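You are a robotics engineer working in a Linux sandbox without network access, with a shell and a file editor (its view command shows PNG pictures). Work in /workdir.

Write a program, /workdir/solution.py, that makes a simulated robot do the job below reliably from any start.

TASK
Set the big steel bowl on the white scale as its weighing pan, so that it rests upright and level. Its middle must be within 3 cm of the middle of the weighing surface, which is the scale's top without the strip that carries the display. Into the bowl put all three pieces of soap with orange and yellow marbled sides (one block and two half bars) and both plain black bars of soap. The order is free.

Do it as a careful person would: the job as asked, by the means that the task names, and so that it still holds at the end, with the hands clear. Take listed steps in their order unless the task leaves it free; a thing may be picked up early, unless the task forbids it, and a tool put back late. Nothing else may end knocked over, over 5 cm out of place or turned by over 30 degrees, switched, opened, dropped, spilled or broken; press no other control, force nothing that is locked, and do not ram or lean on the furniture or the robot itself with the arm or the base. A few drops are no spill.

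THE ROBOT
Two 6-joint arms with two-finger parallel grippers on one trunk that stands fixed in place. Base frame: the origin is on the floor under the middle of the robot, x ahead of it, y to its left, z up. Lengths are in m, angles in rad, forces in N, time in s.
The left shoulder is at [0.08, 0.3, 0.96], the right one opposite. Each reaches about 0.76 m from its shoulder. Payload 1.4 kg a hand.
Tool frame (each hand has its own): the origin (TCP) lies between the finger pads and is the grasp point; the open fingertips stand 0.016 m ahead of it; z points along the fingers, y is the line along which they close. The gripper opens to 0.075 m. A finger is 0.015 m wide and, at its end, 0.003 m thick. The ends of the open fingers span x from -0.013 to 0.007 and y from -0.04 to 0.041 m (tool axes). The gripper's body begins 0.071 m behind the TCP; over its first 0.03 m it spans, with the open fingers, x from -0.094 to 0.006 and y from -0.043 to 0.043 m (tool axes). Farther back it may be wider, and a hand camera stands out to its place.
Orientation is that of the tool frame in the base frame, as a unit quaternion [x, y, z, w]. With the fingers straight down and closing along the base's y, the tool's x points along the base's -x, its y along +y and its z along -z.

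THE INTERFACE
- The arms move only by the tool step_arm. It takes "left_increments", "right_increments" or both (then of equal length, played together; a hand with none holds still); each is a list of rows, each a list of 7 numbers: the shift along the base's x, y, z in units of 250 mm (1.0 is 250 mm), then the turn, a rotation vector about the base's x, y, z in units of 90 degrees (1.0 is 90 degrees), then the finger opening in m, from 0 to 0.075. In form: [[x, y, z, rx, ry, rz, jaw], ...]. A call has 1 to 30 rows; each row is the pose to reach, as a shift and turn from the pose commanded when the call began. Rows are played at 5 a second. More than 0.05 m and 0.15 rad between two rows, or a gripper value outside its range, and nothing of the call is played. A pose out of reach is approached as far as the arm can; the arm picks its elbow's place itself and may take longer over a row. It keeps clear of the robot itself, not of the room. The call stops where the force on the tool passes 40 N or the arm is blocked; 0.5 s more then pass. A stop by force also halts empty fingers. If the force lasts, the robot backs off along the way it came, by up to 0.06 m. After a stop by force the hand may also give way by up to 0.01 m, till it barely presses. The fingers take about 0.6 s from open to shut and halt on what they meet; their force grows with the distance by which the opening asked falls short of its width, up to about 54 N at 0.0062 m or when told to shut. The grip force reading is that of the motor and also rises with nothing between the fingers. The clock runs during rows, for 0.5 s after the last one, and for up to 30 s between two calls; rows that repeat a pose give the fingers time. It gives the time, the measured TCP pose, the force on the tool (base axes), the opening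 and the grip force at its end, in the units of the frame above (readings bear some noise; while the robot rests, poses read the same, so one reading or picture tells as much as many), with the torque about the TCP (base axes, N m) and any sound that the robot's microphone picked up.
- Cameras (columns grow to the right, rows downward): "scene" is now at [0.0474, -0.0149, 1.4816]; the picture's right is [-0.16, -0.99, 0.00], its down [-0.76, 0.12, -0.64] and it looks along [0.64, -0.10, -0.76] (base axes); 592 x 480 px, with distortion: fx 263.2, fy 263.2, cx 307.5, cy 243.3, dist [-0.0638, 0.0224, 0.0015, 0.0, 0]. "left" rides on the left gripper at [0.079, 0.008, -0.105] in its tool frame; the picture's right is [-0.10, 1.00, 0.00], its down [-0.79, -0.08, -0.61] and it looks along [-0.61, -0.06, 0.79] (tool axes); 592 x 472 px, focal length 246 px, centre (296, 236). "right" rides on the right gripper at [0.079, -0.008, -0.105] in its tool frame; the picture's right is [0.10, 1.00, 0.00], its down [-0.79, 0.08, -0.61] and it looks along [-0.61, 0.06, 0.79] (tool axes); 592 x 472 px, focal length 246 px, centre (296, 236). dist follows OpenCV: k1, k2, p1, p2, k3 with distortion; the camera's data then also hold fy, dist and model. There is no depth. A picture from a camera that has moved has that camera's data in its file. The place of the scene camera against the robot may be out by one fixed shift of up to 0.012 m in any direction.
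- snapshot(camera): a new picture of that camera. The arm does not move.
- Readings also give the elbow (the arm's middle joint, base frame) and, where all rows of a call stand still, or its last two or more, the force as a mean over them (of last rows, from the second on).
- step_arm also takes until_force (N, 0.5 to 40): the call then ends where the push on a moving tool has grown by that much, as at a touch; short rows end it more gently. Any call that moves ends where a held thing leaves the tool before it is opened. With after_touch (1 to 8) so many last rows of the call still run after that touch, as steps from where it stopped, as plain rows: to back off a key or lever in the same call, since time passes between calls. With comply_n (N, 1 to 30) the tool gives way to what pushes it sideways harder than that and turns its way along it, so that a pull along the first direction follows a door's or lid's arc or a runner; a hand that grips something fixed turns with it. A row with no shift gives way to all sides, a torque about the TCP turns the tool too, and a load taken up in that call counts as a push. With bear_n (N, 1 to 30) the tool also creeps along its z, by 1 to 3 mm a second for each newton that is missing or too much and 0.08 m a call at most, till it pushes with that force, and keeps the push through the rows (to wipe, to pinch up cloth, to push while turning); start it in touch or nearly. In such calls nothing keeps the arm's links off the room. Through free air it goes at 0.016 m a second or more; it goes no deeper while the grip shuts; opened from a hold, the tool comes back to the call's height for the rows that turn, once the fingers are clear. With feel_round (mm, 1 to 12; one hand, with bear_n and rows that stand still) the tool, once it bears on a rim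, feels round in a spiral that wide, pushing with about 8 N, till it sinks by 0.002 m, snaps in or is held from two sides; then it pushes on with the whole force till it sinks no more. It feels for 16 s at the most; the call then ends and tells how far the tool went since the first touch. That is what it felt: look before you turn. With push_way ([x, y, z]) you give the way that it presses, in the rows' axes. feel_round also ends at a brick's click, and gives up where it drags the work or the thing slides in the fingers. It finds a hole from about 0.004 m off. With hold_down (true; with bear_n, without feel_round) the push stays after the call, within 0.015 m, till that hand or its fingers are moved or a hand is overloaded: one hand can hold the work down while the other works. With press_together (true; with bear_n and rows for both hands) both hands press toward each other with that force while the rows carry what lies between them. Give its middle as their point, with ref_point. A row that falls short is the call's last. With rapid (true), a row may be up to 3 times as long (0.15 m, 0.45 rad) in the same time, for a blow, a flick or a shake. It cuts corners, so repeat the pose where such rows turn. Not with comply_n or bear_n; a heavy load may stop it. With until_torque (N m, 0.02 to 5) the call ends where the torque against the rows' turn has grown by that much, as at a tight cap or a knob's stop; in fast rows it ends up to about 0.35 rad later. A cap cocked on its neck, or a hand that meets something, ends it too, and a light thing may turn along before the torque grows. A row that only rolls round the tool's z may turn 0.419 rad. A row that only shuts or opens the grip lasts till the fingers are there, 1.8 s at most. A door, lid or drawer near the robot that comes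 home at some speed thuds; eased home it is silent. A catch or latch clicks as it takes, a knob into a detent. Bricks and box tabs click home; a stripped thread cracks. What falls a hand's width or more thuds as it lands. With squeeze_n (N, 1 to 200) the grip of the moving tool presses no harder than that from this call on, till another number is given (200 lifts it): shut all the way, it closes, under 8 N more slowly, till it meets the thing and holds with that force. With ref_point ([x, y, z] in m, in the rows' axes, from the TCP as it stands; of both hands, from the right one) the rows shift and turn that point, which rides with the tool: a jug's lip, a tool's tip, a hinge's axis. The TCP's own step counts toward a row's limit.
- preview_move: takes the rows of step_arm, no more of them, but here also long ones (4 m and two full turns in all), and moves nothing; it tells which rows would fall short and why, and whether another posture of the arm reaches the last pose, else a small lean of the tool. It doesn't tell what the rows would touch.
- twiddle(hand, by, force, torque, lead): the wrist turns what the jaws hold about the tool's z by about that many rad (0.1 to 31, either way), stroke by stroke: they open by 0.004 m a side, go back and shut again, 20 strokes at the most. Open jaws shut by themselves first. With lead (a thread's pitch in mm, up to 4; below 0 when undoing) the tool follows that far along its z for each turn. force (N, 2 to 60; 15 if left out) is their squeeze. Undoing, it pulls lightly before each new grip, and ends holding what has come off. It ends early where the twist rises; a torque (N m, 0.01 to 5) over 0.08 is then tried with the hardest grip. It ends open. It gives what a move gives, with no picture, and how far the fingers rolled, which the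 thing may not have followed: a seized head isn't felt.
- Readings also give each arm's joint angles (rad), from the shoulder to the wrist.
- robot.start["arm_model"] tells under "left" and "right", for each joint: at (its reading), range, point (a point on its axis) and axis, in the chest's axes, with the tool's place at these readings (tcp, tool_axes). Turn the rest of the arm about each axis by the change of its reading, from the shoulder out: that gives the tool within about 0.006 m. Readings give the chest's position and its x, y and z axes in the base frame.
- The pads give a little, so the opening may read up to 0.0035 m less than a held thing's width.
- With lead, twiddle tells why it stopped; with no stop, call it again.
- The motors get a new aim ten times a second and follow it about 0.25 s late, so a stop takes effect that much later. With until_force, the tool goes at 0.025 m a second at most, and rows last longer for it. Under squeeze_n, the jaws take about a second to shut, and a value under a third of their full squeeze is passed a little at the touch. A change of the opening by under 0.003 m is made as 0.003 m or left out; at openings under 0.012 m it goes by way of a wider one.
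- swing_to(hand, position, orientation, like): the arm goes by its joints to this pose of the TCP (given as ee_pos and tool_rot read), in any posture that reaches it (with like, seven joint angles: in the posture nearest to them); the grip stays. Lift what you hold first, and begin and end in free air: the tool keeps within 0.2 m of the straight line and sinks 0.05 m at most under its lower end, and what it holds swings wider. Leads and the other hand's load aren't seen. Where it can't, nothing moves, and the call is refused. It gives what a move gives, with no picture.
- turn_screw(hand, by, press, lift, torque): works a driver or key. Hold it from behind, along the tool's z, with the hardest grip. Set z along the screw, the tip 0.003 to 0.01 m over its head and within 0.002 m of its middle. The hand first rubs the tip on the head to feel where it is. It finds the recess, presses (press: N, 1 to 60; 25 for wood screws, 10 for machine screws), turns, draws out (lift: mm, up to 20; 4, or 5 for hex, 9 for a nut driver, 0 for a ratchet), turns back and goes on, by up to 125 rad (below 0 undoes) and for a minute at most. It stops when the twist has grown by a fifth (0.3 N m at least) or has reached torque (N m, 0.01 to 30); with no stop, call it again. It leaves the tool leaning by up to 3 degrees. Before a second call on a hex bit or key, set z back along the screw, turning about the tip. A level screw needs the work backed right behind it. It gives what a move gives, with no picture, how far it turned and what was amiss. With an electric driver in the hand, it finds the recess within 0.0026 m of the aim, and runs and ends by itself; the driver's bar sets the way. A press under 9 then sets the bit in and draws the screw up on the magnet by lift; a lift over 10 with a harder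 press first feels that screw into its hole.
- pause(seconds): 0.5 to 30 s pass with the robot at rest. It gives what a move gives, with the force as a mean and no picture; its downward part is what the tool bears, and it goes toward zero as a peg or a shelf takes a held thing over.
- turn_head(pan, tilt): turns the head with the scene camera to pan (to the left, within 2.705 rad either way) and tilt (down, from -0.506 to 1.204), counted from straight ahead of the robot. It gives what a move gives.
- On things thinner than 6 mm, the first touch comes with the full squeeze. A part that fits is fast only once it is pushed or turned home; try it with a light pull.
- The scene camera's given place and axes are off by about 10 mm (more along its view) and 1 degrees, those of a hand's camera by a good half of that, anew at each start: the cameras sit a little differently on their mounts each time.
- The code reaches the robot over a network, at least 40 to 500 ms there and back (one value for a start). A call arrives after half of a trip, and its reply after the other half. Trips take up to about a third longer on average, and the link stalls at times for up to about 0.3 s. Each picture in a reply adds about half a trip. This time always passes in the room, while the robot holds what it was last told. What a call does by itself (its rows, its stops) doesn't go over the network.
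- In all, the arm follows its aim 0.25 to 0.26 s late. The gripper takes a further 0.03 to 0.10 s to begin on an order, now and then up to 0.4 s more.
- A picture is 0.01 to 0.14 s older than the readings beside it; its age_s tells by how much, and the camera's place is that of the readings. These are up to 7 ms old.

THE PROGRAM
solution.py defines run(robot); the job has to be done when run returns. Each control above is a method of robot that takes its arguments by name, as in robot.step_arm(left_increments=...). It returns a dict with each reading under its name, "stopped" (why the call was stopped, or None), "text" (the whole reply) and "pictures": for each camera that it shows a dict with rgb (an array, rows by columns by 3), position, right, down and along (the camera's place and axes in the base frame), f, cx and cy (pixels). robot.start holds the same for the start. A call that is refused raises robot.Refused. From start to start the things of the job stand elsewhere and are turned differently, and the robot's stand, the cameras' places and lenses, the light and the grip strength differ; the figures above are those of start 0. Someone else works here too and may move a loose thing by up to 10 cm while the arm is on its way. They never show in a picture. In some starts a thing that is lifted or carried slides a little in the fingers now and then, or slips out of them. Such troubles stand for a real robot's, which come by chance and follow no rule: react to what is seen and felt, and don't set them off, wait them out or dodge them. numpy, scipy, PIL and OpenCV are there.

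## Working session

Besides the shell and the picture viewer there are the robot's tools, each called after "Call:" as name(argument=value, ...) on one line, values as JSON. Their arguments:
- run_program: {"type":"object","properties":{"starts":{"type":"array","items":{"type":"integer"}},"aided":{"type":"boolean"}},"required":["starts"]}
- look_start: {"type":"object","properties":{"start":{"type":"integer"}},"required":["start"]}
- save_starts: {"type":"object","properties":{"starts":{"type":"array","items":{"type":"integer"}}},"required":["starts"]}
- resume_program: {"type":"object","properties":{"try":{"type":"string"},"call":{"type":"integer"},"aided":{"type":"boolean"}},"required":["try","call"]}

Start 0 reads:
time: 0.0
left_ee_pos: [0.397, 0.2999, 0.8847]
left_tool_rot: [0.004, 1.0, 0.003, 0.0]
left_ft_force: [0.1, -0.3, 0.1]
left_wrist_torque: [-0.01, 0.0, -0.01]
left_gripper_width: 0.0751
left_grasp_force: 0.1
left_joint angles: [0.005, 0.466, 0.0, 1.628, 1.045, 1.578, -0.003]
left_elbow: [0.1991, 0.299, 1.1961]
right_ee_pos: [0.3066, -0.2999, 0.8842]
right_tool_rot: [-0.001, 1.0, 0.004, 0.002]
right_ft_force: [0.2, -0.5, -0.2]
right_wrist_torque: [0.0, -0.01, -0.01]
right_gripper_width: 0.0751
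right_grasp_force: 0.1
right_joint angles: [-0.003, 0.14, 0.0, 2.065, 0.934, 1.564, -0.005]
right_elbow: [0.1169, -0.2999, 1.2211]
chest position: [-0.0001, -0.0002, 0.96]
chest axes: [[1.0, 0.0, 0.0], [0.0, 1.0, 0.0], [0.0, 0.0, 1.0]]
head pan, tilt: [-0.157, 0.871]
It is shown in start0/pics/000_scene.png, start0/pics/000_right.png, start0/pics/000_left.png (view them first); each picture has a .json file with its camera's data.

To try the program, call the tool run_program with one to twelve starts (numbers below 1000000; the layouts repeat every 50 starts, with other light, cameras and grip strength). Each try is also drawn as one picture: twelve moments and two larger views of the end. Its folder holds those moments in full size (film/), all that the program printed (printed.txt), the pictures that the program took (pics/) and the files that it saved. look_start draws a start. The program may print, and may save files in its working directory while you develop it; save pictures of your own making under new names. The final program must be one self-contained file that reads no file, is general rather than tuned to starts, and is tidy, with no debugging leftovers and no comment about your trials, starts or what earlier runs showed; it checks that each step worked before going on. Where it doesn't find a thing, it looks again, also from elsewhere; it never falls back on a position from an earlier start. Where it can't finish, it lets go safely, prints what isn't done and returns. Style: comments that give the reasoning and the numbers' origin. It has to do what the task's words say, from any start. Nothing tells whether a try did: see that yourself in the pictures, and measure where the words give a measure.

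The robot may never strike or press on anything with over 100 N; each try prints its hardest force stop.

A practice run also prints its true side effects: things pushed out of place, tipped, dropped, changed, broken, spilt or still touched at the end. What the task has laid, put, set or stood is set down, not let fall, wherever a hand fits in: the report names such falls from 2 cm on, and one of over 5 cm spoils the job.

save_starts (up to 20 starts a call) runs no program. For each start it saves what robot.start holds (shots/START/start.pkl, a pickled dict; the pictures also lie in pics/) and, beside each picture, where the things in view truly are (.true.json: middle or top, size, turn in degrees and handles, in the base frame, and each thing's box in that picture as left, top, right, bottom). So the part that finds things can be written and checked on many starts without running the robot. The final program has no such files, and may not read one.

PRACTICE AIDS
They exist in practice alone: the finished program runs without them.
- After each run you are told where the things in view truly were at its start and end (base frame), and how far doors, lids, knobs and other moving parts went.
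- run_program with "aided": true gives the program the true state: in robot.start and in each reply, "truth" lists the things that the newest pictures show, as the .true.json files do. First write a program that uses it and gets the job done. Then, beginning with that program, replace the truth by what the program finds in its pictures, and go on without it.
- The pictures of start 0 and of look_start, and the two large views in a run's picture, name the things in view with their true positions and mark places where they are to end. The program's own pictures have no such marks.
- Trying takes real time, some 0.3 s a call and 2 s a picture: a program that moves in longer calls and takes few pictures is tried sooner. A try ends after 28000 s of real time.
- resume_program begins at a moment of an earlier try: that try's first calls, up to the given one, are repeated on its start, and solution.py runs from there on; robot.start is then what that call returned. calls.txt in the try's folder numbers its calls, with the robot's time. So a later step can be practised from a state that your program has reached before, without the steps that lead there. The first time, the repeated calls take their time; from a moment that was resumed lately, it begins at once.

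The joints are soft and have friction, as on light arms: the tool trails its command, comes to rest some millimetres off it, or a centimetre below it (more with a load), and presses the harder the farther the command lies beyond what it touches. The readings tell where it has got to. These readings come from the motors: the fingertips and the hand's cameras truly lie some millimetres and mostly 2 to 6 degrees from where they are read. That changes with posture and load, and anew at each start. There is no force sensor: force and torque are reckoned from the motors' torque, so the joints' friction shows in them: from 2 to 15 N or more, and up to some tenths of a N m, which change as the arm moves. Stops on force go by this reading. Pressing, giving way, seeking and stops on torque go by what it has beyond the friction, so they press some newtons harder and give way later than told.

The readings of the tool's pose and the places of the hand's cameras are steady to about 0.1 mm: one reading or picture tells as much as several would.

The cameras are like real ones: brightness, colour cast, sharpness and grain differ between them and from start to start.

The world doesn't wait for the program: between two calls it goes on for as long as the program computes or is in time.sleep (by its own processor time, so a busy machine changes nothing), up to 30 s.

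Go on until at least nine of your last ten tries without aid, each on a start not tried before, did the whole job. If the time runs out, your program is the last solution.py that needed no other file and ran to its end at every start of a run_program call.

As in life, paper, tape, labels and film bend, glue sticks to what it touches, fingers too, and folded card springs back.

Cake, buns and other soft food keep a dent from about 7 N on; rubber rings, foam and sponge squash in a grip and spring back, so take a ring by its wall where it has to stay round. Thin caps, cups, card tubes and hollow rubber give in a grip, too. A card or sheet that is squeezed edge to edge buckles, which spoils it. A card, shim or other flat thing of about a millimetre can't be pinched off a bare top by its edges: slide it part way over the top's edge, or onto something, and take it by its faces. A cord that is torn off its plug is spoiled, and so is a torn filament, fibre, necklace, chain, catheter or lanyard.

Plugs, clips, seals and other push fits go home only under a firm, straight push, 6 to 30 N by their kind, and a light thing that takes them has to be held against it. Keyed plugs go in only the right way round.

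```bash
cd /workdir; ls -laR . | head -50; cat start0/pics/*.json; nproc; python3 -c "import sys,cv2,scipy,numpy;print(sys.version,cv2.__version__,scipy.__version__,numpy.__version__)"; pip list 2>/dev/null
```

```text
.:
total 16
drwxr-xr-x  4 agent agent 4096 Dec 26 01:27 .
drwxr-xr-x 22 root  root  4096 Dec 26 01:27 ..
drwxr-xr-x  2 agent agent 4096 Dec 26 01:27 pics
drwxr-xr-x  3 agent agent 4096 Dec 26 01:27 start0

./pics:
total 8
drwxr-xr-x 2 agent agent 4096 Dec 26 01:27 .
drwxr-xr-x 4 agent agent 4096 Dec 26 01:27 ..

./start0:
total 12
drwxr-xr-x 3 agent agent 4096 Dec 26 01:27 .
drwxr-xr-x 4 agent agent 4096 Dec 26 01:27 ..
drwxr-xr-x 2 agent agent 4096 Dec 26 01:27 pics

./start0/pics:
total 1152
drwxr-xr-x 2 agent agent   4096 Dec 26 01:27 .
drwxr-xr-x 3 agent agent   4096 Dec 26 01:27 ..
-rw-r--r-- 1 agent agent    198 Jan  1  1970 000_left.json
-rw-r--r-- 1 agent agent 390889 Jan  1  1970 000_left.png
-rw-r--r-- 1 agent agent    197 Jan  1  1970 000_right.json
-rw-r--r-- 1 agent agent 341304 Jan  1  1970 000_right.png
-rw-r--r-- 1 agent agent    275 Jan  1  1970 000_scene.json
-rw-r--r-- 1 agent agent 419033 Jan  1  1970 000_scene.png
{"position": [0.3168, 0.307, 0.9896], "right": [0.1058, 0.9943, 0.0064], "down": [0.7863, -0.0876, 0.6115], "along": [0.6087, -0.0597, -0.7912], "f": 245.7, "cx": 296.0, "cy": 236.0, "age_s": 0.029}{"position": [0.226, -0.3089, 0.9901], "right": [-0.1001, 0.995, 0.0051], "down": [0.7847, 0.0757, 0.6153], "along": [0.6118, 0.0656, -0.7883], "f": 245.7, "cx": 296.0, "cy": 236.0, "age_s": 0.048}{"position": [0.0474, -0.0149, 1.4816], "right": [-0.1571, -0.9876, 0.0], "down": [-0.7551, 0.1201, -0.6445], "along": [0.6365, -0.1013, -0.7646], "f": 263.2, "cx": 307.5, "cy": 243.3, "fy": 263.2, "dist": [-0.0638, 0.0224, 0.0015, 0.0,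 0], "model": "radial", "age_s": 0.027}2
3.13.15 (main, Aug  5 2026, 12:25:43) [GCC 15.3.0] 4.12.0 1.16.1 2.3.5
```

View /workdir/start0/pics/000_scene.png

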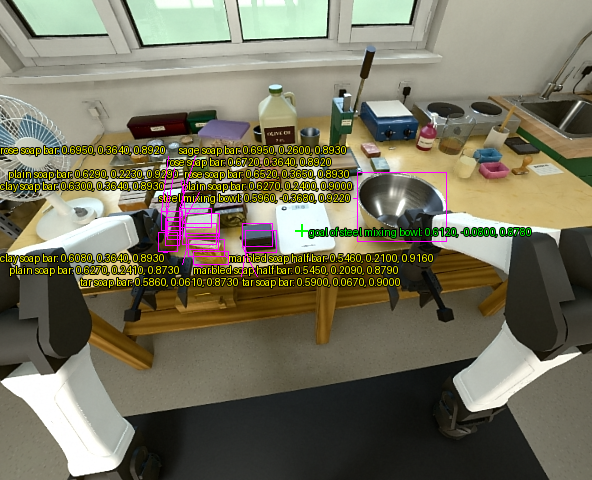

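View /workdir/start0/pics/000_right.png

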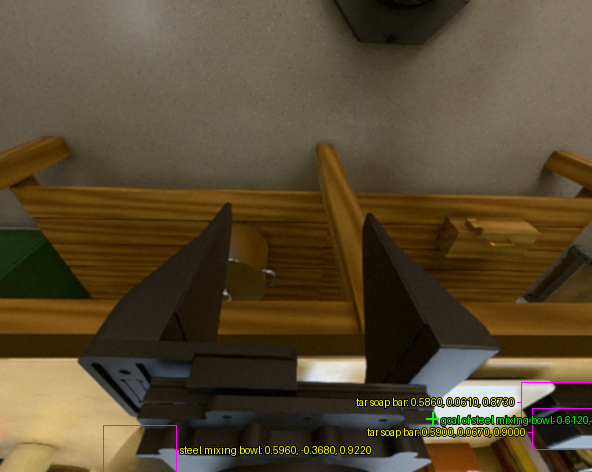

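View /workdir/start0/pics/000_left.png

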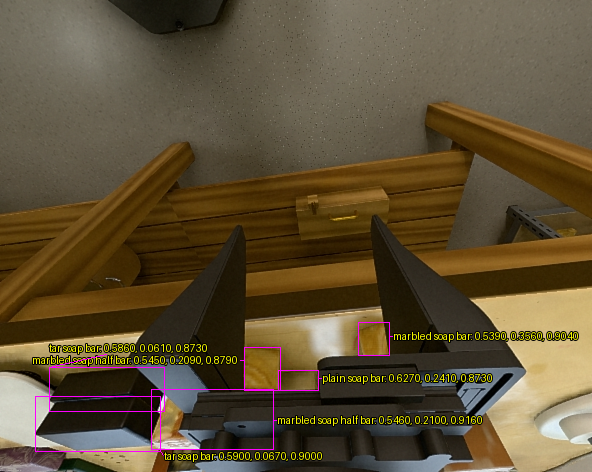

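Call:
save_starts(starts=[0,1,2,3,4,5,6,7,8,9,10,11,12,13,14,15,16,17,18,19])

```text
shots/0: start.pkl, pics/000_scene.true.json, pics/000_right.true.json, pics/000_left.true.json
shots/1: start.pkl, pics/000_scene.true.json, pics/000_right.true.json, pics/000_left.true.json
shots/2: start.pkl, pics/000_scene.true.json, pics/000_right.true.json, pics/000_left.true.json
shots/3: start.pkl, pics/000_scene.true.json, pics/000_right.true.json, pics/000_left.true.json
shots/4: start.pkl, pics/000_scene.true.json, pics/000_right.true.json, pics/000_left.true.json
shots/5: start.pkl, pics/000_scene.true.json, pics/000_right.true.json, pics/000_left.true.json
shots/6: start.pkl, pics/000_scene.true.json, pics/000_right.true.json, pics/000_left.true.json
shots/7: start.pkl, pics/000_scene.true.json, pics/000_right.true.json, pics/000_left.true.json
shots/8: start.pkl, pics/000_scene.true.json, pics/000_right.true.json, pics/000_left.true.json
shots/9: start.pkl, pics/000_scene.true.json, pics/000_right.true.json, pics/000_left.true.json
shots/10: start.pkl, pics/000_scene.true.json, pics/000_right.true.json, pics/000_left.true.json
shots/11: start.pkl, pics/000_scene.true.json, pics/000_right.true.json, pics/000_left.true.json
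shots/12: start.pkl, pics/000_scene.true.json, pics/000_right.true.json, pics/000_left.true.json
shots/13: start.pkl, pics/000_scene.true.json, pics/000_right.true.json, pics/000_left.true.json
shots/14: start.pkl, pics/000_scene.true.json, pics/000_right.true.json, pics/000_left.true.json
shots/15: start.pkl, pics/000_scene.true.json, pics/000_right.true.json, pics/000_left.true.json
shots/16: start.pkl, pics/000_scene.true.json, pics/000_right.true.json, pics/000_left.true.json
shots/17: start.pkl, pics/000_scene.true.json, pics/000_right.true.json, pics/000_left.true.json
shots/18: start.pkl, pics/000_scene.true.json, pics/000_right.true.json, pics/000_left.true.json
shots/19: start.pkl, pics/000_scene.true.json, pics/000_right.true.json, pics/000_left.true.json
```

```bash
cd /workdir; ls shots/0 shots/0/pics; cat shots/0/pics/000_scene.true.json; python3 -c "
import pickle
d=pickle.load(open('shots/0/start.pkl','rb'))
for k,v in d.items():
    if k=='pictures':
        for c,p in v.items(): print(c,{a:(b.shape if a=='rgb' else b) for a,b in p.items()})
    else: print(k,repr(v))
"; free -g; which gcc g++ cc; python3 -c "import pkgutil;print([m.name for m in pkgutil.iter_modules() if 'site-packages' in str(m.module_finder)])"
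```

```text
shots/0:
pics
start.pkl

shots/0/pics:
000_left.json
000_left.png
000_left.true.json
000_right.json
000_right.png
000_right.true.json
000_scene.json
000_scene.png
000_scene.true.json
{"time_s": 0.0, "things": [{"name": "steel mixing bowl", "centre": [0.596, -0.368, 0.922], "size": [0.26, 0.256, 0.125], "yaw": 3.0, "tilt": 0, "foot_top_z": [0.86, 0.985], "box": [357, 172, 446, 241]}, {"name": "kitchen scale pan", "top": [0.612, -0.08, 0.878], "size": [0.146, 0.14], "yaw": 90.0}, {"name": "marbled soap half bar", "centre": [0.546, 0.21, 0.916], "size": [0.093, 0.052, 0.038], "yaw": -90.0, "tilt": 0, "foot_top_z": [0.897, 0.935], "box": [188, 239, 224, 256]}, {"name": "marbled soap half bar", "centre": [0.545, 0.209, 0.879], "size": [0.094, 0.051, 0.039], "yaw": -90.0, "tilt": 0, "foot_top_z": [0.86, 0.899], "box": [193, 251, 228, 264]}, {"name": "marbled soap bar", "centre": [0.539, 0.356, 0.904], "size": [0.049, 0.056, 0.089], "yaw": 81.0, "tilt": 0, "foot_top_z": [0.86, 0.949]}, {"name": "tar soap bar", "centre": [0.59, 0.067, 0.9], "size": [0.089, 0.06, 0.027], "yaw": -90.0, "tilt": 0, "foot_top_z": [0.887, 0.914], "box": [242, 223, 272, 246]}, {"name": "tar soap bar", "centre": [0.586, 0.061, 0.873], "size": [0.088, 0.058, 0.027], "yaw": -90.0, "tilt": 0, "foot_top_z": [0.86, 0.887], "box": [245, 230, 276, 252]}, {"name": "clay soap bar", "centre": [0.608, 0.364, 0.893], "size": [0.083, 0.02, 0.065], "yaw": -90.0, "tilt": 0, "foot_top_z": [0.86, 0.925], "box": [158, 232, 177, 251]}, {"name": "plain soap bar", "centre": [0.627, 0.241, 0.873], "size": [0.089, 0.058, 0.025], "yaw": -90.0, "tilt": 0, "foot_top_z": [0.86, 0.885], "box": [186, 233, 218, 249]}, {"name": "plain soap bar", "centre": [0.627, 0.24, 0.9], "size": [0.089, 0.06, 0.03], "yaw": -90.0, "tilt":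 0, "foot_top_z": [0.885, 0.916], "box": [182, 223, 216, 244]}, {"name": "clay soap bar", "centre": [0.63, 0.364, 0.893], "size": [0.087, 0.023, 0.065], "yaw": -90.0, "tilt": 0, "foot_top_z": [0.86, 0.925], "box": [165, 226, 179, 245]}, {"name": "plain soap bar", "centre": [0.629, 0.223, 0.929], "size": [0.09, 0.06, 0.027], "yaw": -90.0, "tilt": 0, "foot_top_z": [0.916, 0.942], "box": [185, 213, 219, 236]}, {"name": "rose soap bar", "centre": [0.652, 0.365, 0.893], "size": [0.09, 0.02, 0.065], "yaw": -90.0, "tilt": 0, "foot_top_z": [0.86, 0.925], "box": [167, 221, 180, 239]}, {"name": "rose soap bar", "centre": [0.672, 0.364, 0.892], "size": [0.09, 0.02, 0.064], "yaw": -90.0, "tilt": 0, "foot_top_z": [0.86, 0.924], "box": [166, 217, 182, 235]}, {"name": "sage soap bar", "centre": [0.695, 0.26, 0.893], "size": [0.09, 0.023, 0.067], "yaw": -90.0, "tilt": 0, "foot_top_z": [0.86, 0.927], "box": [179, 208, 211, 227]}, {"name": "rose soap bar", "centre": [0.695, 0.364, 0.892], "size": [0.089, 0.025, 0.065], "yaw": -90.0, "tilt": 0, "foot_top_z": [0.86, 0.925], "box": [161, 211, 182, 230]}]}stopped None
text 'time: 0.0\nleft_ee_pos: [0.397, 0.2999, 0.8847]\nleft_tool_rot: [0.004, 1.0, 0.003, 0.0]\nleft_ft_force: [0.1, -0.3, 0.1]\nleft_wrist_torque: [-0.01, 0.0, -0.01]\nleft_gripper_width: 0.0751\nleft_grasp_force: 0.1\nleft_joint angles: [0.005, 0.466, 0.0, 1.628, 1.045, 1.578, -0.003]\nleft_elbow: [0.1991, 0.299, 1.1961]\nright_ee_pos: [0.3066, -0.2999, 0.8842]\nright_tool_rot: [-0.001, 1.0, 0.004, 0.002]\nright_ft_force: [0.2, -0.5, -0.2]\nright_wrist_torque: [0.0, -0.01, -0.01]\nright_gripper_width: 0.0751\nright_grasp_force: 0.1\nright_joint angles: [-0.003, 0.14, 0.0, 2.065, 0.934, 1.564, -0.005]\nright_elbow: [0.1169, -0.2999, 1.2211]\nchest position: [-0.0001, -0.0002, 0.96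]\nchest axes: [[1.0, 0.0, 0.0], [0.0, 1.0, 0.0], [0.0, 0.0, 1.0]]\nhead pan, tilt: [-0.157, 0.871]'
time 0.0
left_ee_pos [0.397, 0.2999, 0.8847]
left_tool_rot [0.004, 1.0, 0.003, 0.0]
left_ft_force [0.1, -0.3, 0.1]
left_wrist_torque [-0.01, 0.0, -0.01]
left_gripper_width 0.0751
left_grasp_force 0.1
left_joint angles [0.005, 0.466, 0.0, 1.628, 1.045, 1.578, -0.003]
left_elbow [0.1991, 0.299, 1.1961]
right_ee_pos [0.3066, -0.2999, 0.8842]
right_tool_rot [-0.001, 1.0, 0.004, 0.002]
right_ft_force [0.2, -0.5, -0.2]
right_wrist_torque [0.0, -0.01, -0.01]
right_gripper_width 0.0751
right_grasp_force 0.1
right_joint angles [-0.003, 0.14, 0.0, 2.065, 0.934, 1.564, -0.005]
right_elbow [0.1169, -0.2999, 1.2211]
chest position [-0.0001, -0.0002, 0.96]
chest axes [[1.0, 0.0, 0.0], [0.0, 1.0, 0.0], [0.0, 0.0, 1.0]]
head pan, tilt [-0.157, 0.871]
scene {'position': array([ 0.0474, -0.0149,  1.4816]), 'right': array([-0.1571, -0.9876,  0.    ]), 'down': array([-0.7551,  0.1201, -0.6445]), 'along': array([ 0.6365, -0.1013, -0.7646]), 'f': 263.2, 'cx': 307.5, 'cy': 243.3, 'fy': 263.2, 'dist': array([-0.0638,  0.0224,  0.0015,  0.    ,  0.    ]), 'model': 'radial', 'age_s': 0.027, 'rgb': (480, 592, 3)}
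right {'position': array([ 0.226 , -0.3089,  0.9901]), 'right': array([-0.1001,  0.995 ,  0.0051]), 'down': array([0.7847, 0.0757, 0.6153]), 'along': array([ 0.6118,  0.0656, -0.7883]), 'f': 245.7, 'cx': 296.0, 'cy': 236.0, 'age_s': 0.048, 'rgb': (472, 592, 3)}
left {'position': array([0.3168, 0.307 , 0.9896]), 'right': array([0.1058, 0.9943, 0.0064]), 'down': array([ 0.7863, -0.0876,  0.6115]), 'along': array([ 0.6087, -0.0597, -0.7912]), 'f': 245.7, 'cx': 296.0, 'cy': 236.0, 'age_s': 0.029, 'rgb': (472, 592, 3)}
arm_model {'left': {'at': [0.00454, 0.46653, 0.0, 1.62892, 1.0458, 1.57778, -0.00419], 'range': [[-2.58309, 3.01942], [-1.53589, 2.05949], [0.0, 0.0], [0.03491, 3.05433], [-1.53589, 1.53589], [0.03491, 3.10669], [-2.05949, 2.05949]], 'point': [[0.06, 0.3, -0.0409], [0.08, 0.2999, 0.0], [0.08, 0.2999, 0.0], [0.1987, 0.2993, 0.2358], [0.4408, 0.2982, 0.165], [0.4804, 0.2981, 0.091], [0.4409, 0.2985, 0.0557]], 'axis': [[0.0, 0.0, -1.0], [0.0046, 1.0, 0.0], [0.0, 0.0, 0.0], [0.0046, 1.0, 0.0], [0.0046, 1.0, 0.0], [1.0, -0.0046, 0.0002], [-0.0003, -0.0069, 1.0]], 'slides': [False, False, False, False, False, False, False], 'tcp': [0.3969, 0.2998, -0.0753], 'tool_axes': [[-1.0, 0.0088, -0.0002], [0.0088, 0.9999, 0.0069], [0.0003, 0.0069, -1.0]]}, 'right': {'at': [-0.00332, 0.1391, 0.0, 2.06525, 0.93323, 1.56469, -0.00559], 'range': [[-2.58309, 3.01942], [-1.53589, 2.05949], [0.0, 0.0], [0.03491, 3.05433], [-1.53589, 1.53589], [0.03491, 3.10669], [-2.05949, 2.05949]], 'point': [[0.06, -0.3, -0.0409], [0.08, -0.3, 0.0], [0.08, -0.3, 0.0], [0.1166, -0.3002, 0.2614], [0.3496, -0.3009, 0.1647], [0.3894, -0.3011, 0.0909], [0.35, -0.3007, 0.0554]], 'axis': [[0.0, 0.0, 1.0], [0.0033, 1.0, 0.0], [0.0, 0.0, 0.0], [0.0033, 1.0, 0.0], [0.0033, 1.0, 0.0], [-1.0, 0.0033, -0.0038],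 [0.0038, 0.0061, -1.0]], 'slides': [False, False, False, False, False, False, False], 'tcp': [0.3065, -0.3, -0.0757], 'tool_axes': [[-1.0, -0.0024, -0.0039], [-0.0024, 1.0, 0.0061], [0.0038, 0.0061, -1.0]]}}
               total        used        free      shared  buff/cache   available
Mem:               3           0           3           0           0           3
Swap:              0           0           0
['OpenGL', 'PIL', 'absl', 'etils', 'fsspec', 'glfw', 'importlib_resources', 'mujoco', 'numpy', 'scipy', 'typing_extensions', 'zipp']which: no gcc in (/usr/local/sbin:/usr/local/bin:/usr/sbin:/usr/bin:/sbin:/bin)
which: no g++ in (/usr/local/sbin:/usr/local/bin:/usr/sbin:/usr/bin:/sbin:/bin)
which: no cc in (/usr/local/sbin:/usr/local/bin:/usr/sbin:/usr/bin:/sbin:/bin)
```

Call:
save_starts(starts=[20,21,22,23,24,25,26,27,28,29,30,31,32,33,34,35,36,37,38,39])

```text
shots/20: start.pkl, pics/000_scene.true.json, pics/000_right.true.json, pics/000_left.true.json
shots/21: start.pkl, pics/000_scene.true.json, pics/000_right.true.json, pics/000_left.true.json
shots/22: start.pkl, pics/000_scene.true.json, pics/000_right.true.json, pics/000_left.true.json
shots/23: start.pkl, pics/000_scene.true.json, pics/000_right.true.json, pics/000_left.true.json
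shots/24: start.pkl, pics/000_scene.true.json, pics/000_right.true.json, pics/000_left.true.json
shots/25: start.pkl, pics/000_scene.true.json, pics/000_right.true.json, pics/000_left.true.json
shots/26: start.pkl, pics/000_scene.true.json, pics/000_right.true.json, pics/000_left.true.json
shots/27: start.pkl, pics/000_scene.true.json, pics/000_right.true.json, pics/000_left.true.json
shots/28: start.pkl, pics/000_scene.true.json, pics/000_right.true.json, pics/000_left.true.json
shots/29: start.pkl, pics/000_scene.true.json, pics/000_right.true.json, pics/000_left.true.json
shots/30: start.pkl, pics/000_scene.true.json, pics/000_right.true.json, pics/000_left.true.json
shots/31: start.pkl, pics/000_scene.true.json, pics/000_right.true.json, pics/000_left.true.json
shots/32: start.pkl, pics/000_scene.true.json, pics/000_right.true.json, pics/000_left.true.json
shots/33: start.pkl, pics/000_scene.true.json, pics/000_right.true.json, pics/000_left.true.json
shots/34: start.pkl, pics/000_scene.true.json, pics/000_right.true.json, pics/000_left.true.json
shots/35: start.pkl, pics/000_scene.true.json, pics/000_right.true.json, pics/000_left.true.json
shots/36: start.pkl, pics/000_scene.true.json, pics/000_right.true.json, pics/000_left.true.json
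shots/37: start.pkl, pics/000_scene.true.json, pics/000_right.true.json, pics/000_left.true.json
shots/38: start.pkl, pics/000_scene.true.json, pics/000_right.true.json, pics/000_left.true.json
shots/39: start.pkl, pics/000_scene.true.json, pics/000_right.true.json, pics/000_left.true.json
```

```bash
cd /workdir; mkdir -p tools view; cat > tools/mont.py <<'E'
import sys,cv2,numpy as np
def mont(ims,cols):
    h=max(i.shape[0] for i in ims);w=max(i.shape[1] for i in ims)
    rows=(len(ims)+cols-1)//cols
    o=np.zeros((rows*h,cols*w,3),np.uint8)
    for k,i in enumerate(ims):
        o[k//cols*h:k//cols*h+i.shape[0],k%cols*w:k%cols*w+i.shape[1]]=i
    return o
if __name__=='__main__':
    out=sys.argv[1];cols=int(sys.argv[2]);s=float(sys.argv[3])
    ims=[]
    for f in sys.argv[4:]:
        i=cv2.imread(f); i=cv2.resize(i,None,fx=s,fy=s,interpolation=cv2.INTER_CUBIC if s>1 else cv2.INTER_AREA)
        cv2.putText(i,f[-30:],(3,12),0,0.4,(0,0,255),1); ims.append(i)
    cv2.imwrite(out,mont(ims,cols))
E
python3 - <<'E'
import sys;sys.path.insert(0,'tools')
from mont import *
for b in range(0,40,6):
    ims=[]
    for s in range(b,min(b+6,40)):
        i=cv2.imread(f'shots/{s}/pics/000_scene.png')[110:330,90:510]
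        i=cv2.resize(i,None,fx=2.2,fy=2.2,interpolation=cv2.INTER_CUBIC)
        cv2.putText(i,str(s),(3,22),0,0.8,(0,0,255),2);ims.append(i)
    cv2.imwrite(f'view/m{b}.png',mont(ims,2))
import json,pickle
for s in range(40):
    t=json.load(open(f'shots/{s}/pics/000_scene.true.json'))['things']
    d=pickle.load(open(f'shots/{s}/start.pkl','rb'))
    print(s,d['left_ee_pos'],d['right_ee_pos'],d['head pan, tilt'],d['chest position'],len(t))
    if s<10:
      for o in t:
        if any(k in o['name'] for k in('bowl','scale','marb','tar')): print('    ',o['name'],o.get('centre',o.get('top')),o['size'],o['yaw'],o.get('tilt'))
E
```

```text
0 [0.397, 0.2999, 0.8847] [0.3066, -0.2999, 0.8842] [-0.157, 0.871] [-0.0001, -0.0002, 0.96] 16
     steel mixing bowl [0.596, -0.368, 0.922] [0.26, 0.256, 0.125] 3.0 0
     kitchen scale pan [0.612, -0.08, 0.878] [0.146, 0.14] 90.0 None
     marbled soap half bar [0.546, 0.21, 0.916] [0.093, 0.052, 0.038] -90.0 0
     marbled soap half bar [0.545, 0.209, 0.879] [0.094, 0.051, 0.039] -90.0 0
     marbled soap bar [0.539, 0.356, 0.904] [0.049, 0.056, 0.089] 81.0 0
     tar soap bar [0.59, 0.067, 0.9] [0.089, 0.06, 0.027] -90.0 0
     tar soap bar [0.586, 0.061, 0.873] [0.088, 0.058, 0.027] -90.0 0
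1 [0.3066, 0.302, 0.8852] [0.3074, -0.2991, 0.8845] [-0.099, 0.744] [0.0, 0.0001, 0.9601] 16
     steel mixing bowl [0.571, -0.366, 0.922] [0.26, 0.256, 0.125] 92.0 0
     kitchen scale pan [0.562, -0.13, 0.878] [0.146, 0.14] 90.0 None
     marbled soap half bar [0.496, 0.16, 0.916] [0.093, 0.052, 0.038] -90.0 0
     marbled soap half bar [0.495, 0.159, 0.879] [0.094, 0.051, 0.039] -90.0 0
     marbled soap bar [0.489, 0.312, 0.904] [0.049, 0.056, 0.089] -71.0 0
     tar soap bar [0.54, 0.017, 0.9] [0.089, 0.06, 0.027] -90.0 0
     tar soap bar [0.536, 0.011, 0.873] [0.088, 0.058, 0.027] -90.0 0
     kitchen scale [0.58, -0.13, 0.869] [0.17, 0.22, 0.018] 90.0 0
2 [0.3963, 0.2996, 0.8872] [0.3984, -0.2993, 0.8858] [0.037, 0.979] [-0.0, 0.0, 0.9601] 16
     steel mixing bowl [0.64, -0.31, 0.922] [0.26, 0.256, 0.125] -90.0 0
     kitchen scale pan [0.612, -0.08, 0.878] [0.146, 0.14] 90.0 None
     marbled soap half bar [0.546, 0.21, 0.916] [0.093, 0.052, 0.038] -90.0 0
     marbled soap half bar [0.545, 0.209, 0.879] [0.094, 0.051, 0.039] -90.0 0
     marbled soap bar [0.528, 0.323, 0.904] [0.049, 0.056, 0.089] -43.0 0
     tar soap bar [0.59, 0.067, 0.9] [0.089, 0.06, 0.027] -90.0 0
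     tar soap bar [0.586, 0.061, 0.873] [0.088, 0.058, 0.027] -90.0 0
3 [0.3053, 0.2999, 0.8847] [0.3321, -0.5251, 0.8866] [-0.15, 1.059] [-0.0, 0.0, 0.9601] 16
     steel mixing bowl [0.517, -0.355, 0.922] [0.26, 0.256, 0.125] -8.0 0
     kitchen scale pan [0.512, -0.08, 0.878] [0.146, 0.14] 90.0 None
     marbled soap half bar [0.446, 0.21, 0.916] [0.093, 0.052, 0.038] -90.0 0
     marbled soap half bar [0.445, 0.209, 0.879] [0.094, 0.051, 0.039] -90.0 0
     marbled soap bar [0.426, 0.316, 0.904] [0.049, 0.056, 0.089] -158.0 0
     tar soap bar [0.49, 0.067, 0.9] [0.089, 0.06, 0.027] -90.0 0
     tar soap bar [0.486, 0.061, 0.873] [0.088, 0.058, 0.027] -90.0 0
4 [0.3056, 0.2978, 0.8845] [0.3061, -0.3004, 0.8844] [0.03, 0.738] [0.0, 0.0001, 0.96] 16
     steel mixing bowl [0.54, -0.31, 0.922] [0.26, 0.256, 0.125] -90.0 0
     kitchen scale pan [0.512, -0.08, 0.878] [0.146, 0.14] 90.0 None
     marbled soap half bar [0.446, 0.21, 0.916] [0.093, 0.052, 0.038] -90.0 0
     marbled soap half bar [0.445, 0.209, 0.879] [0.094, 0.051, 0.039] -90.0 0
     marbled soap bar [0.437, 0.439, 0.904] [0.049, 0.056, 0.089] -118.0 0
     tar soap bar [0.49, 0.067, 0.9] [0.089, 0.06, 0.027] -90.0 0
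     tar soap bar [0.486, 0.061, 0.873] [0.088, 0.058, 0.027] -90.0 0
5 [0.3058, 0.3004, 0.8842] [0.3077, -0.2988, 0.8844] [-0.134, 0.829] [0.0, -0.0002, 0.9599] 16
     steel mixing bowl [0.54, -0.31, 0.922] [0.26, 0.256, 0.125] -90.0 0
     kitchen scale pan [0.512, -0.08, 0.878] [0.146, 0.14] 90.0 None
     marbled soap half bar [0.446, 0.21, 0.916] [0.093, 0.052, 0.038] -90.0 0
     marbled soap half bar [0.445, 0.209, 0.879] [0.094, 0.051, 0.039] -90.0 0
     marbled soap bar [0.453, 0.327, 0.904] [0.049, 0.056, 0.089] 93.0 0
     tar soap bar [0.49, 0.067, 0.9] [0.089, 0.06, 0.027] -90.0 0
     tar soap bar [0.486, 0.061, 0.873] [0.088, 0.058, 0.027] -90.0 0
6 [0.3943, 0.2997, 0.8909] [0.3059, -0.2988, 0.8845] [0.049, 0.993] [0.0002, 0.0001, 0.96] 16
     steel mixing bowl [0.575, -0.256, 0.922] [0.26, 0.256, 0.125] 0.0 0
     kitchen scale pan [0.562, 0.02, 0.878] [0.146, 0.14] 90.0 None
     marbled soap half bar [0.496, 0.31, 0.916] [0.093, 0.052, 0.038] -90.0 0
     marbled soap half bar [0.495, 0.309, 0.879] [0.094, 0.051, 0.039] -90.0 0
     marbled soap bar [0.494, 0.442, 0.904] [0.049, 0.056, 0.089] 173.0 0
     tar soap bar [0.54, 0.167, 0.9] [0.089, 0.06, 0.027] -90.0 0
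     tar soap bar [0.536, 0.161, 0.873] [0.088, 0.058, 0.027] -90.0 0
7 [0.3058, 0.3001, 0.8847] [0.3069, -0.2999, 0.8844] [0.024, 0.796] [-0.0001, 0.0001, 0.9602] 16
     steel mixing bowl [0.534, -0.269, 0.922] [0.26, 0.256, 0.125] -89.0 0
     kitchen scale pan [0.512, -0.03, 0.878] [0.146, 0.14] 90.0 None
     marbled soap half bar [0.446, 0.26, 0.916] [0.093, 0.052, 0.038] -90.0 0
     marbled soap half bar [0.445, 0.259, 0.879] [0.094, 0.051, 0.039] -90.0 0
     marbled soap bar [0.426, 0.399, 0.904] [0.049, 0.056, 0.089] -121.0 0
     tar soap bar [0.49, 0.117, 0.9] [0.089, 0.06, 0.027] -90.0 0
     tar soap bar [0.486, 0.111, 0.873] [0.088, 0.058, 0.027] -90.0 0
8 [0.3035, 0.2971, 0.8895] [0.3258, -0.5388, 0.887] [-0.037, 0.862] [0.0001, 0.0001, 0.96] 16
     steel mixing bowl [0.547, -0.433, 0.922] [0.26, 0.256, 0.125] 89.0 0
     kitchen scale pan [0.512, -0.08, 0.878] [0.146, 0.14] 90.0 None
     marbled soap half bar [0.446, 0.21, 0.916] [0.093, 0.052, 0.038] -90.0 0
     marbled soap half bar [0.445, 0.209, 0.879] [0.094, 0.051, 0.039] -90.0 0
     marbled soap bar [0.424, 0.32, 0.904] [0.049, 0.056, 0.089] -151.0 0
     tar soap bar [0.49, 0.067, 0.9] [0.089, 0.06, 0.027] -90.0 0
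     tar soap bar [0.486, 0.061, 0.873] [0.088, 0.058, 0.027] -90.0 0
9 [0.3039, 0.3019, 0.886] [0.3067, -0.2977, 0.8844] [-0.094, 0.785] [-0.0, -0.0001, 0.9598] 16
     steel mixing bowl [0.583, -0.382, 0.922] [0.26, 0.256, 0.125] 92.0 0
     kitchen scale pan [0.562, -0.08, 0.878] [0.146, 0.14] 90.0 None
     marbled soap half bar [0.496, 0.21, 0.916] [0.093, 0.052, 0.038] -90.0 0
     marbled soap half bar [0.495, 0.209, 0.879] [0.094, 0.051, 0.039] -90.0 0
     marbled soap bar [0.499, 0.312, 0.904] [0.049, 0.056, 0.089] 40.0 0
     tar soap bar [0.54, 0.067, 0.9] [0.089, 0.06, 0.027] -90.0 0
     tar soap bar [0.536, 0.061, 0.873] [0.088, 0.058, 0.027] -90.0 0
10 [0.3992, 0.2999, 0.8848] [0.3073, -0.5557, 0.8856] [-0.105, 0.81] [0.0001, 0.0, 0.9601] 16
11 [0.306, 0.3, 0.8849] [0.3065, -0.2999, 0.884] [-0.147, 0.77] [0.0001, 0.0, 0.96] 16
12 [0.3063, 0.3006, 0.8848] [0.3032, -0.2998, 0.8845] [-0.056, 0.897] [0.0, -0.0, 0.96] 16
13 [0.3069, 0.3032, 0.8849] [0.3068, -0.2995, 0.8843] [-0.129, 0.857] [0.0002, -0.0, 0.96] 16
14 [0.306, 0.301, 0.8863] [0.2784, -0.452, 0.8869] [-0.103, 1.012] [-0.0001, -0.0, 0.9601] 16
15 [0.3995, 0.3029, 0.886] [0.3474, -0.5136, 0.8873] [0.063, 0.703] [0.0, 0.0001, 0.96] 16
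16 [0.3031, 0.3009, 0.8913] [0.338, -0.5263, 0.8903] [-0.176, 0.867] [-0.0002, 0.0001, 0.9601] 16
17 [0.3988, 0.3012, 0.8855] [0.3988, -0.3008, 0.8846] [-0.185, 0.637] [0.0002, 0.0001, 0.9599] 16
18 [0.3063, 0.2983, 0.8856] [0.3073, -0.3003, 0.8845] [-0.093, 0.976] [0.0001, -0.0001, 0.96] 16
19 [0.3937, 0.3009, 0.8886] [0.3073, -0.2988, 0.8846] [0.003, 0.876] [-0.0, 0.0001, 0.9602] 16
20 [0.3978, 0.2997, 0.8861] [0.3115, -0.5504, 0.8851] [-0.113, 0.791] [-0.0001, -0.0, 0.96] 16
21 [0.3029, 0.2999, 0.8909] [0.3064, -0.3005, 0.8846] [-0.264, 0.82] [-0.0001, 0.0001, 0.9599] 16
22 [0.3061, 0.3014, 0.8846] [0.3084, -0.2992, 0.8853] [-0.016, 0.81] [-0.0001, -0.0, 0.9601] 16
23 [0.3083, 0.2976, 0.8859] [0.3068, -0.2995, 0.8846] [-0.019, 0.918] [0.0001, -0.0, 0.9599] 16
24 [0.3963, 0.2995, 0.8849] [0.3063, -0.298, 0.8845] [-0.093, 0.953] [0.0001, -0.0001, 0.9599] 16
25 [0.3065, 0.2982, 0.8862] [0.2636, -0.4751, 0.8901] [-0.185, 0.977] [0.0001, -0.0002, 0.96] 16
26 [0.3935, 0.2973, 0.8933] [0.3964, -0.3007, 0.8845] [-0.049, 0.737] [0.0, -0.0001, 0.96] 16
27 [0.3068, 0.2991, 0.8852] [0.303, -0.2989, 0.8845] [-0.028, 0.675] [0.0002, 0.0001, 0.96] 16
28 [0.3069, 0.3012, 0.8853] [0.3065, -0.2977, 0.8847] [-0.007, 0.84] [0.0001, -0.0, 0.9601] 16
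29 [0.3058, 0.3005, 0.885] [0.305, -0.3007, 0.8844] [-0.115, 0.904] [0.0001, -0.0, 0.9602] 16
30 [0.3062, 0.3006, 0.8846] [0.3033, -0.3023, 0.8844] [-0.14, 1.012] [-0.0001, 0.0001, 0.96] 16
31 [0.3002, 0.2436, 0.8846] [0.3114, -0.5468, 0.8857] [-0.166, 0.822] [0.0001, 0.0001, 0.96] 16
32 [0.3057, 0.2979, 0.8848] [0.3069, -0.2993, 0.8844] [-0.164, 0.977] [-0.0, 0.0001, 0.9601] 16
33 [0.3044, 0.3011, 0.8856] [0.3086, -0.2995, 0.8849] [-0.07, 0.862] [0.0001, -0.0002, 0.9602] 16
34 [0.3966, 0.2994, 0.884] [0.3167, -0.5466, 0.8859] [-0.003, 0.988] [-0.0, 0.0, 0.9601] 16
35 [0.3971, 0.3003, 0.8857] [0.3291, -0.5302, 0.8874] [-0.148, 0.939] [0.0001, -0.0, 0.96] 16
36 [0.3061, 0.3, 0.8865] [0.3079, -0.5519, 0.8877] [-0.08, 0.752] [0.0, 0.0001, 0.96] 16
37 [0.3987, 0.2996, 0.885] [0.3065, -0.2981, 0.8846] [-0.103, 0.71] [-0.0002, 0.0, 0.9601] 16
38 [0.3061, 0.2995, 0.8843] [0.3031, -0.2991, 0.8843] [-0.065, 0.894] [-0.0001, 0.0, 0.96] 16
39 [0.3934, 0.3008, 0.8885] [0.3067, -0.3001, 0.8847] [-0.01, 0.984] [-0.0, -0.0001, 0.9602] 16
```

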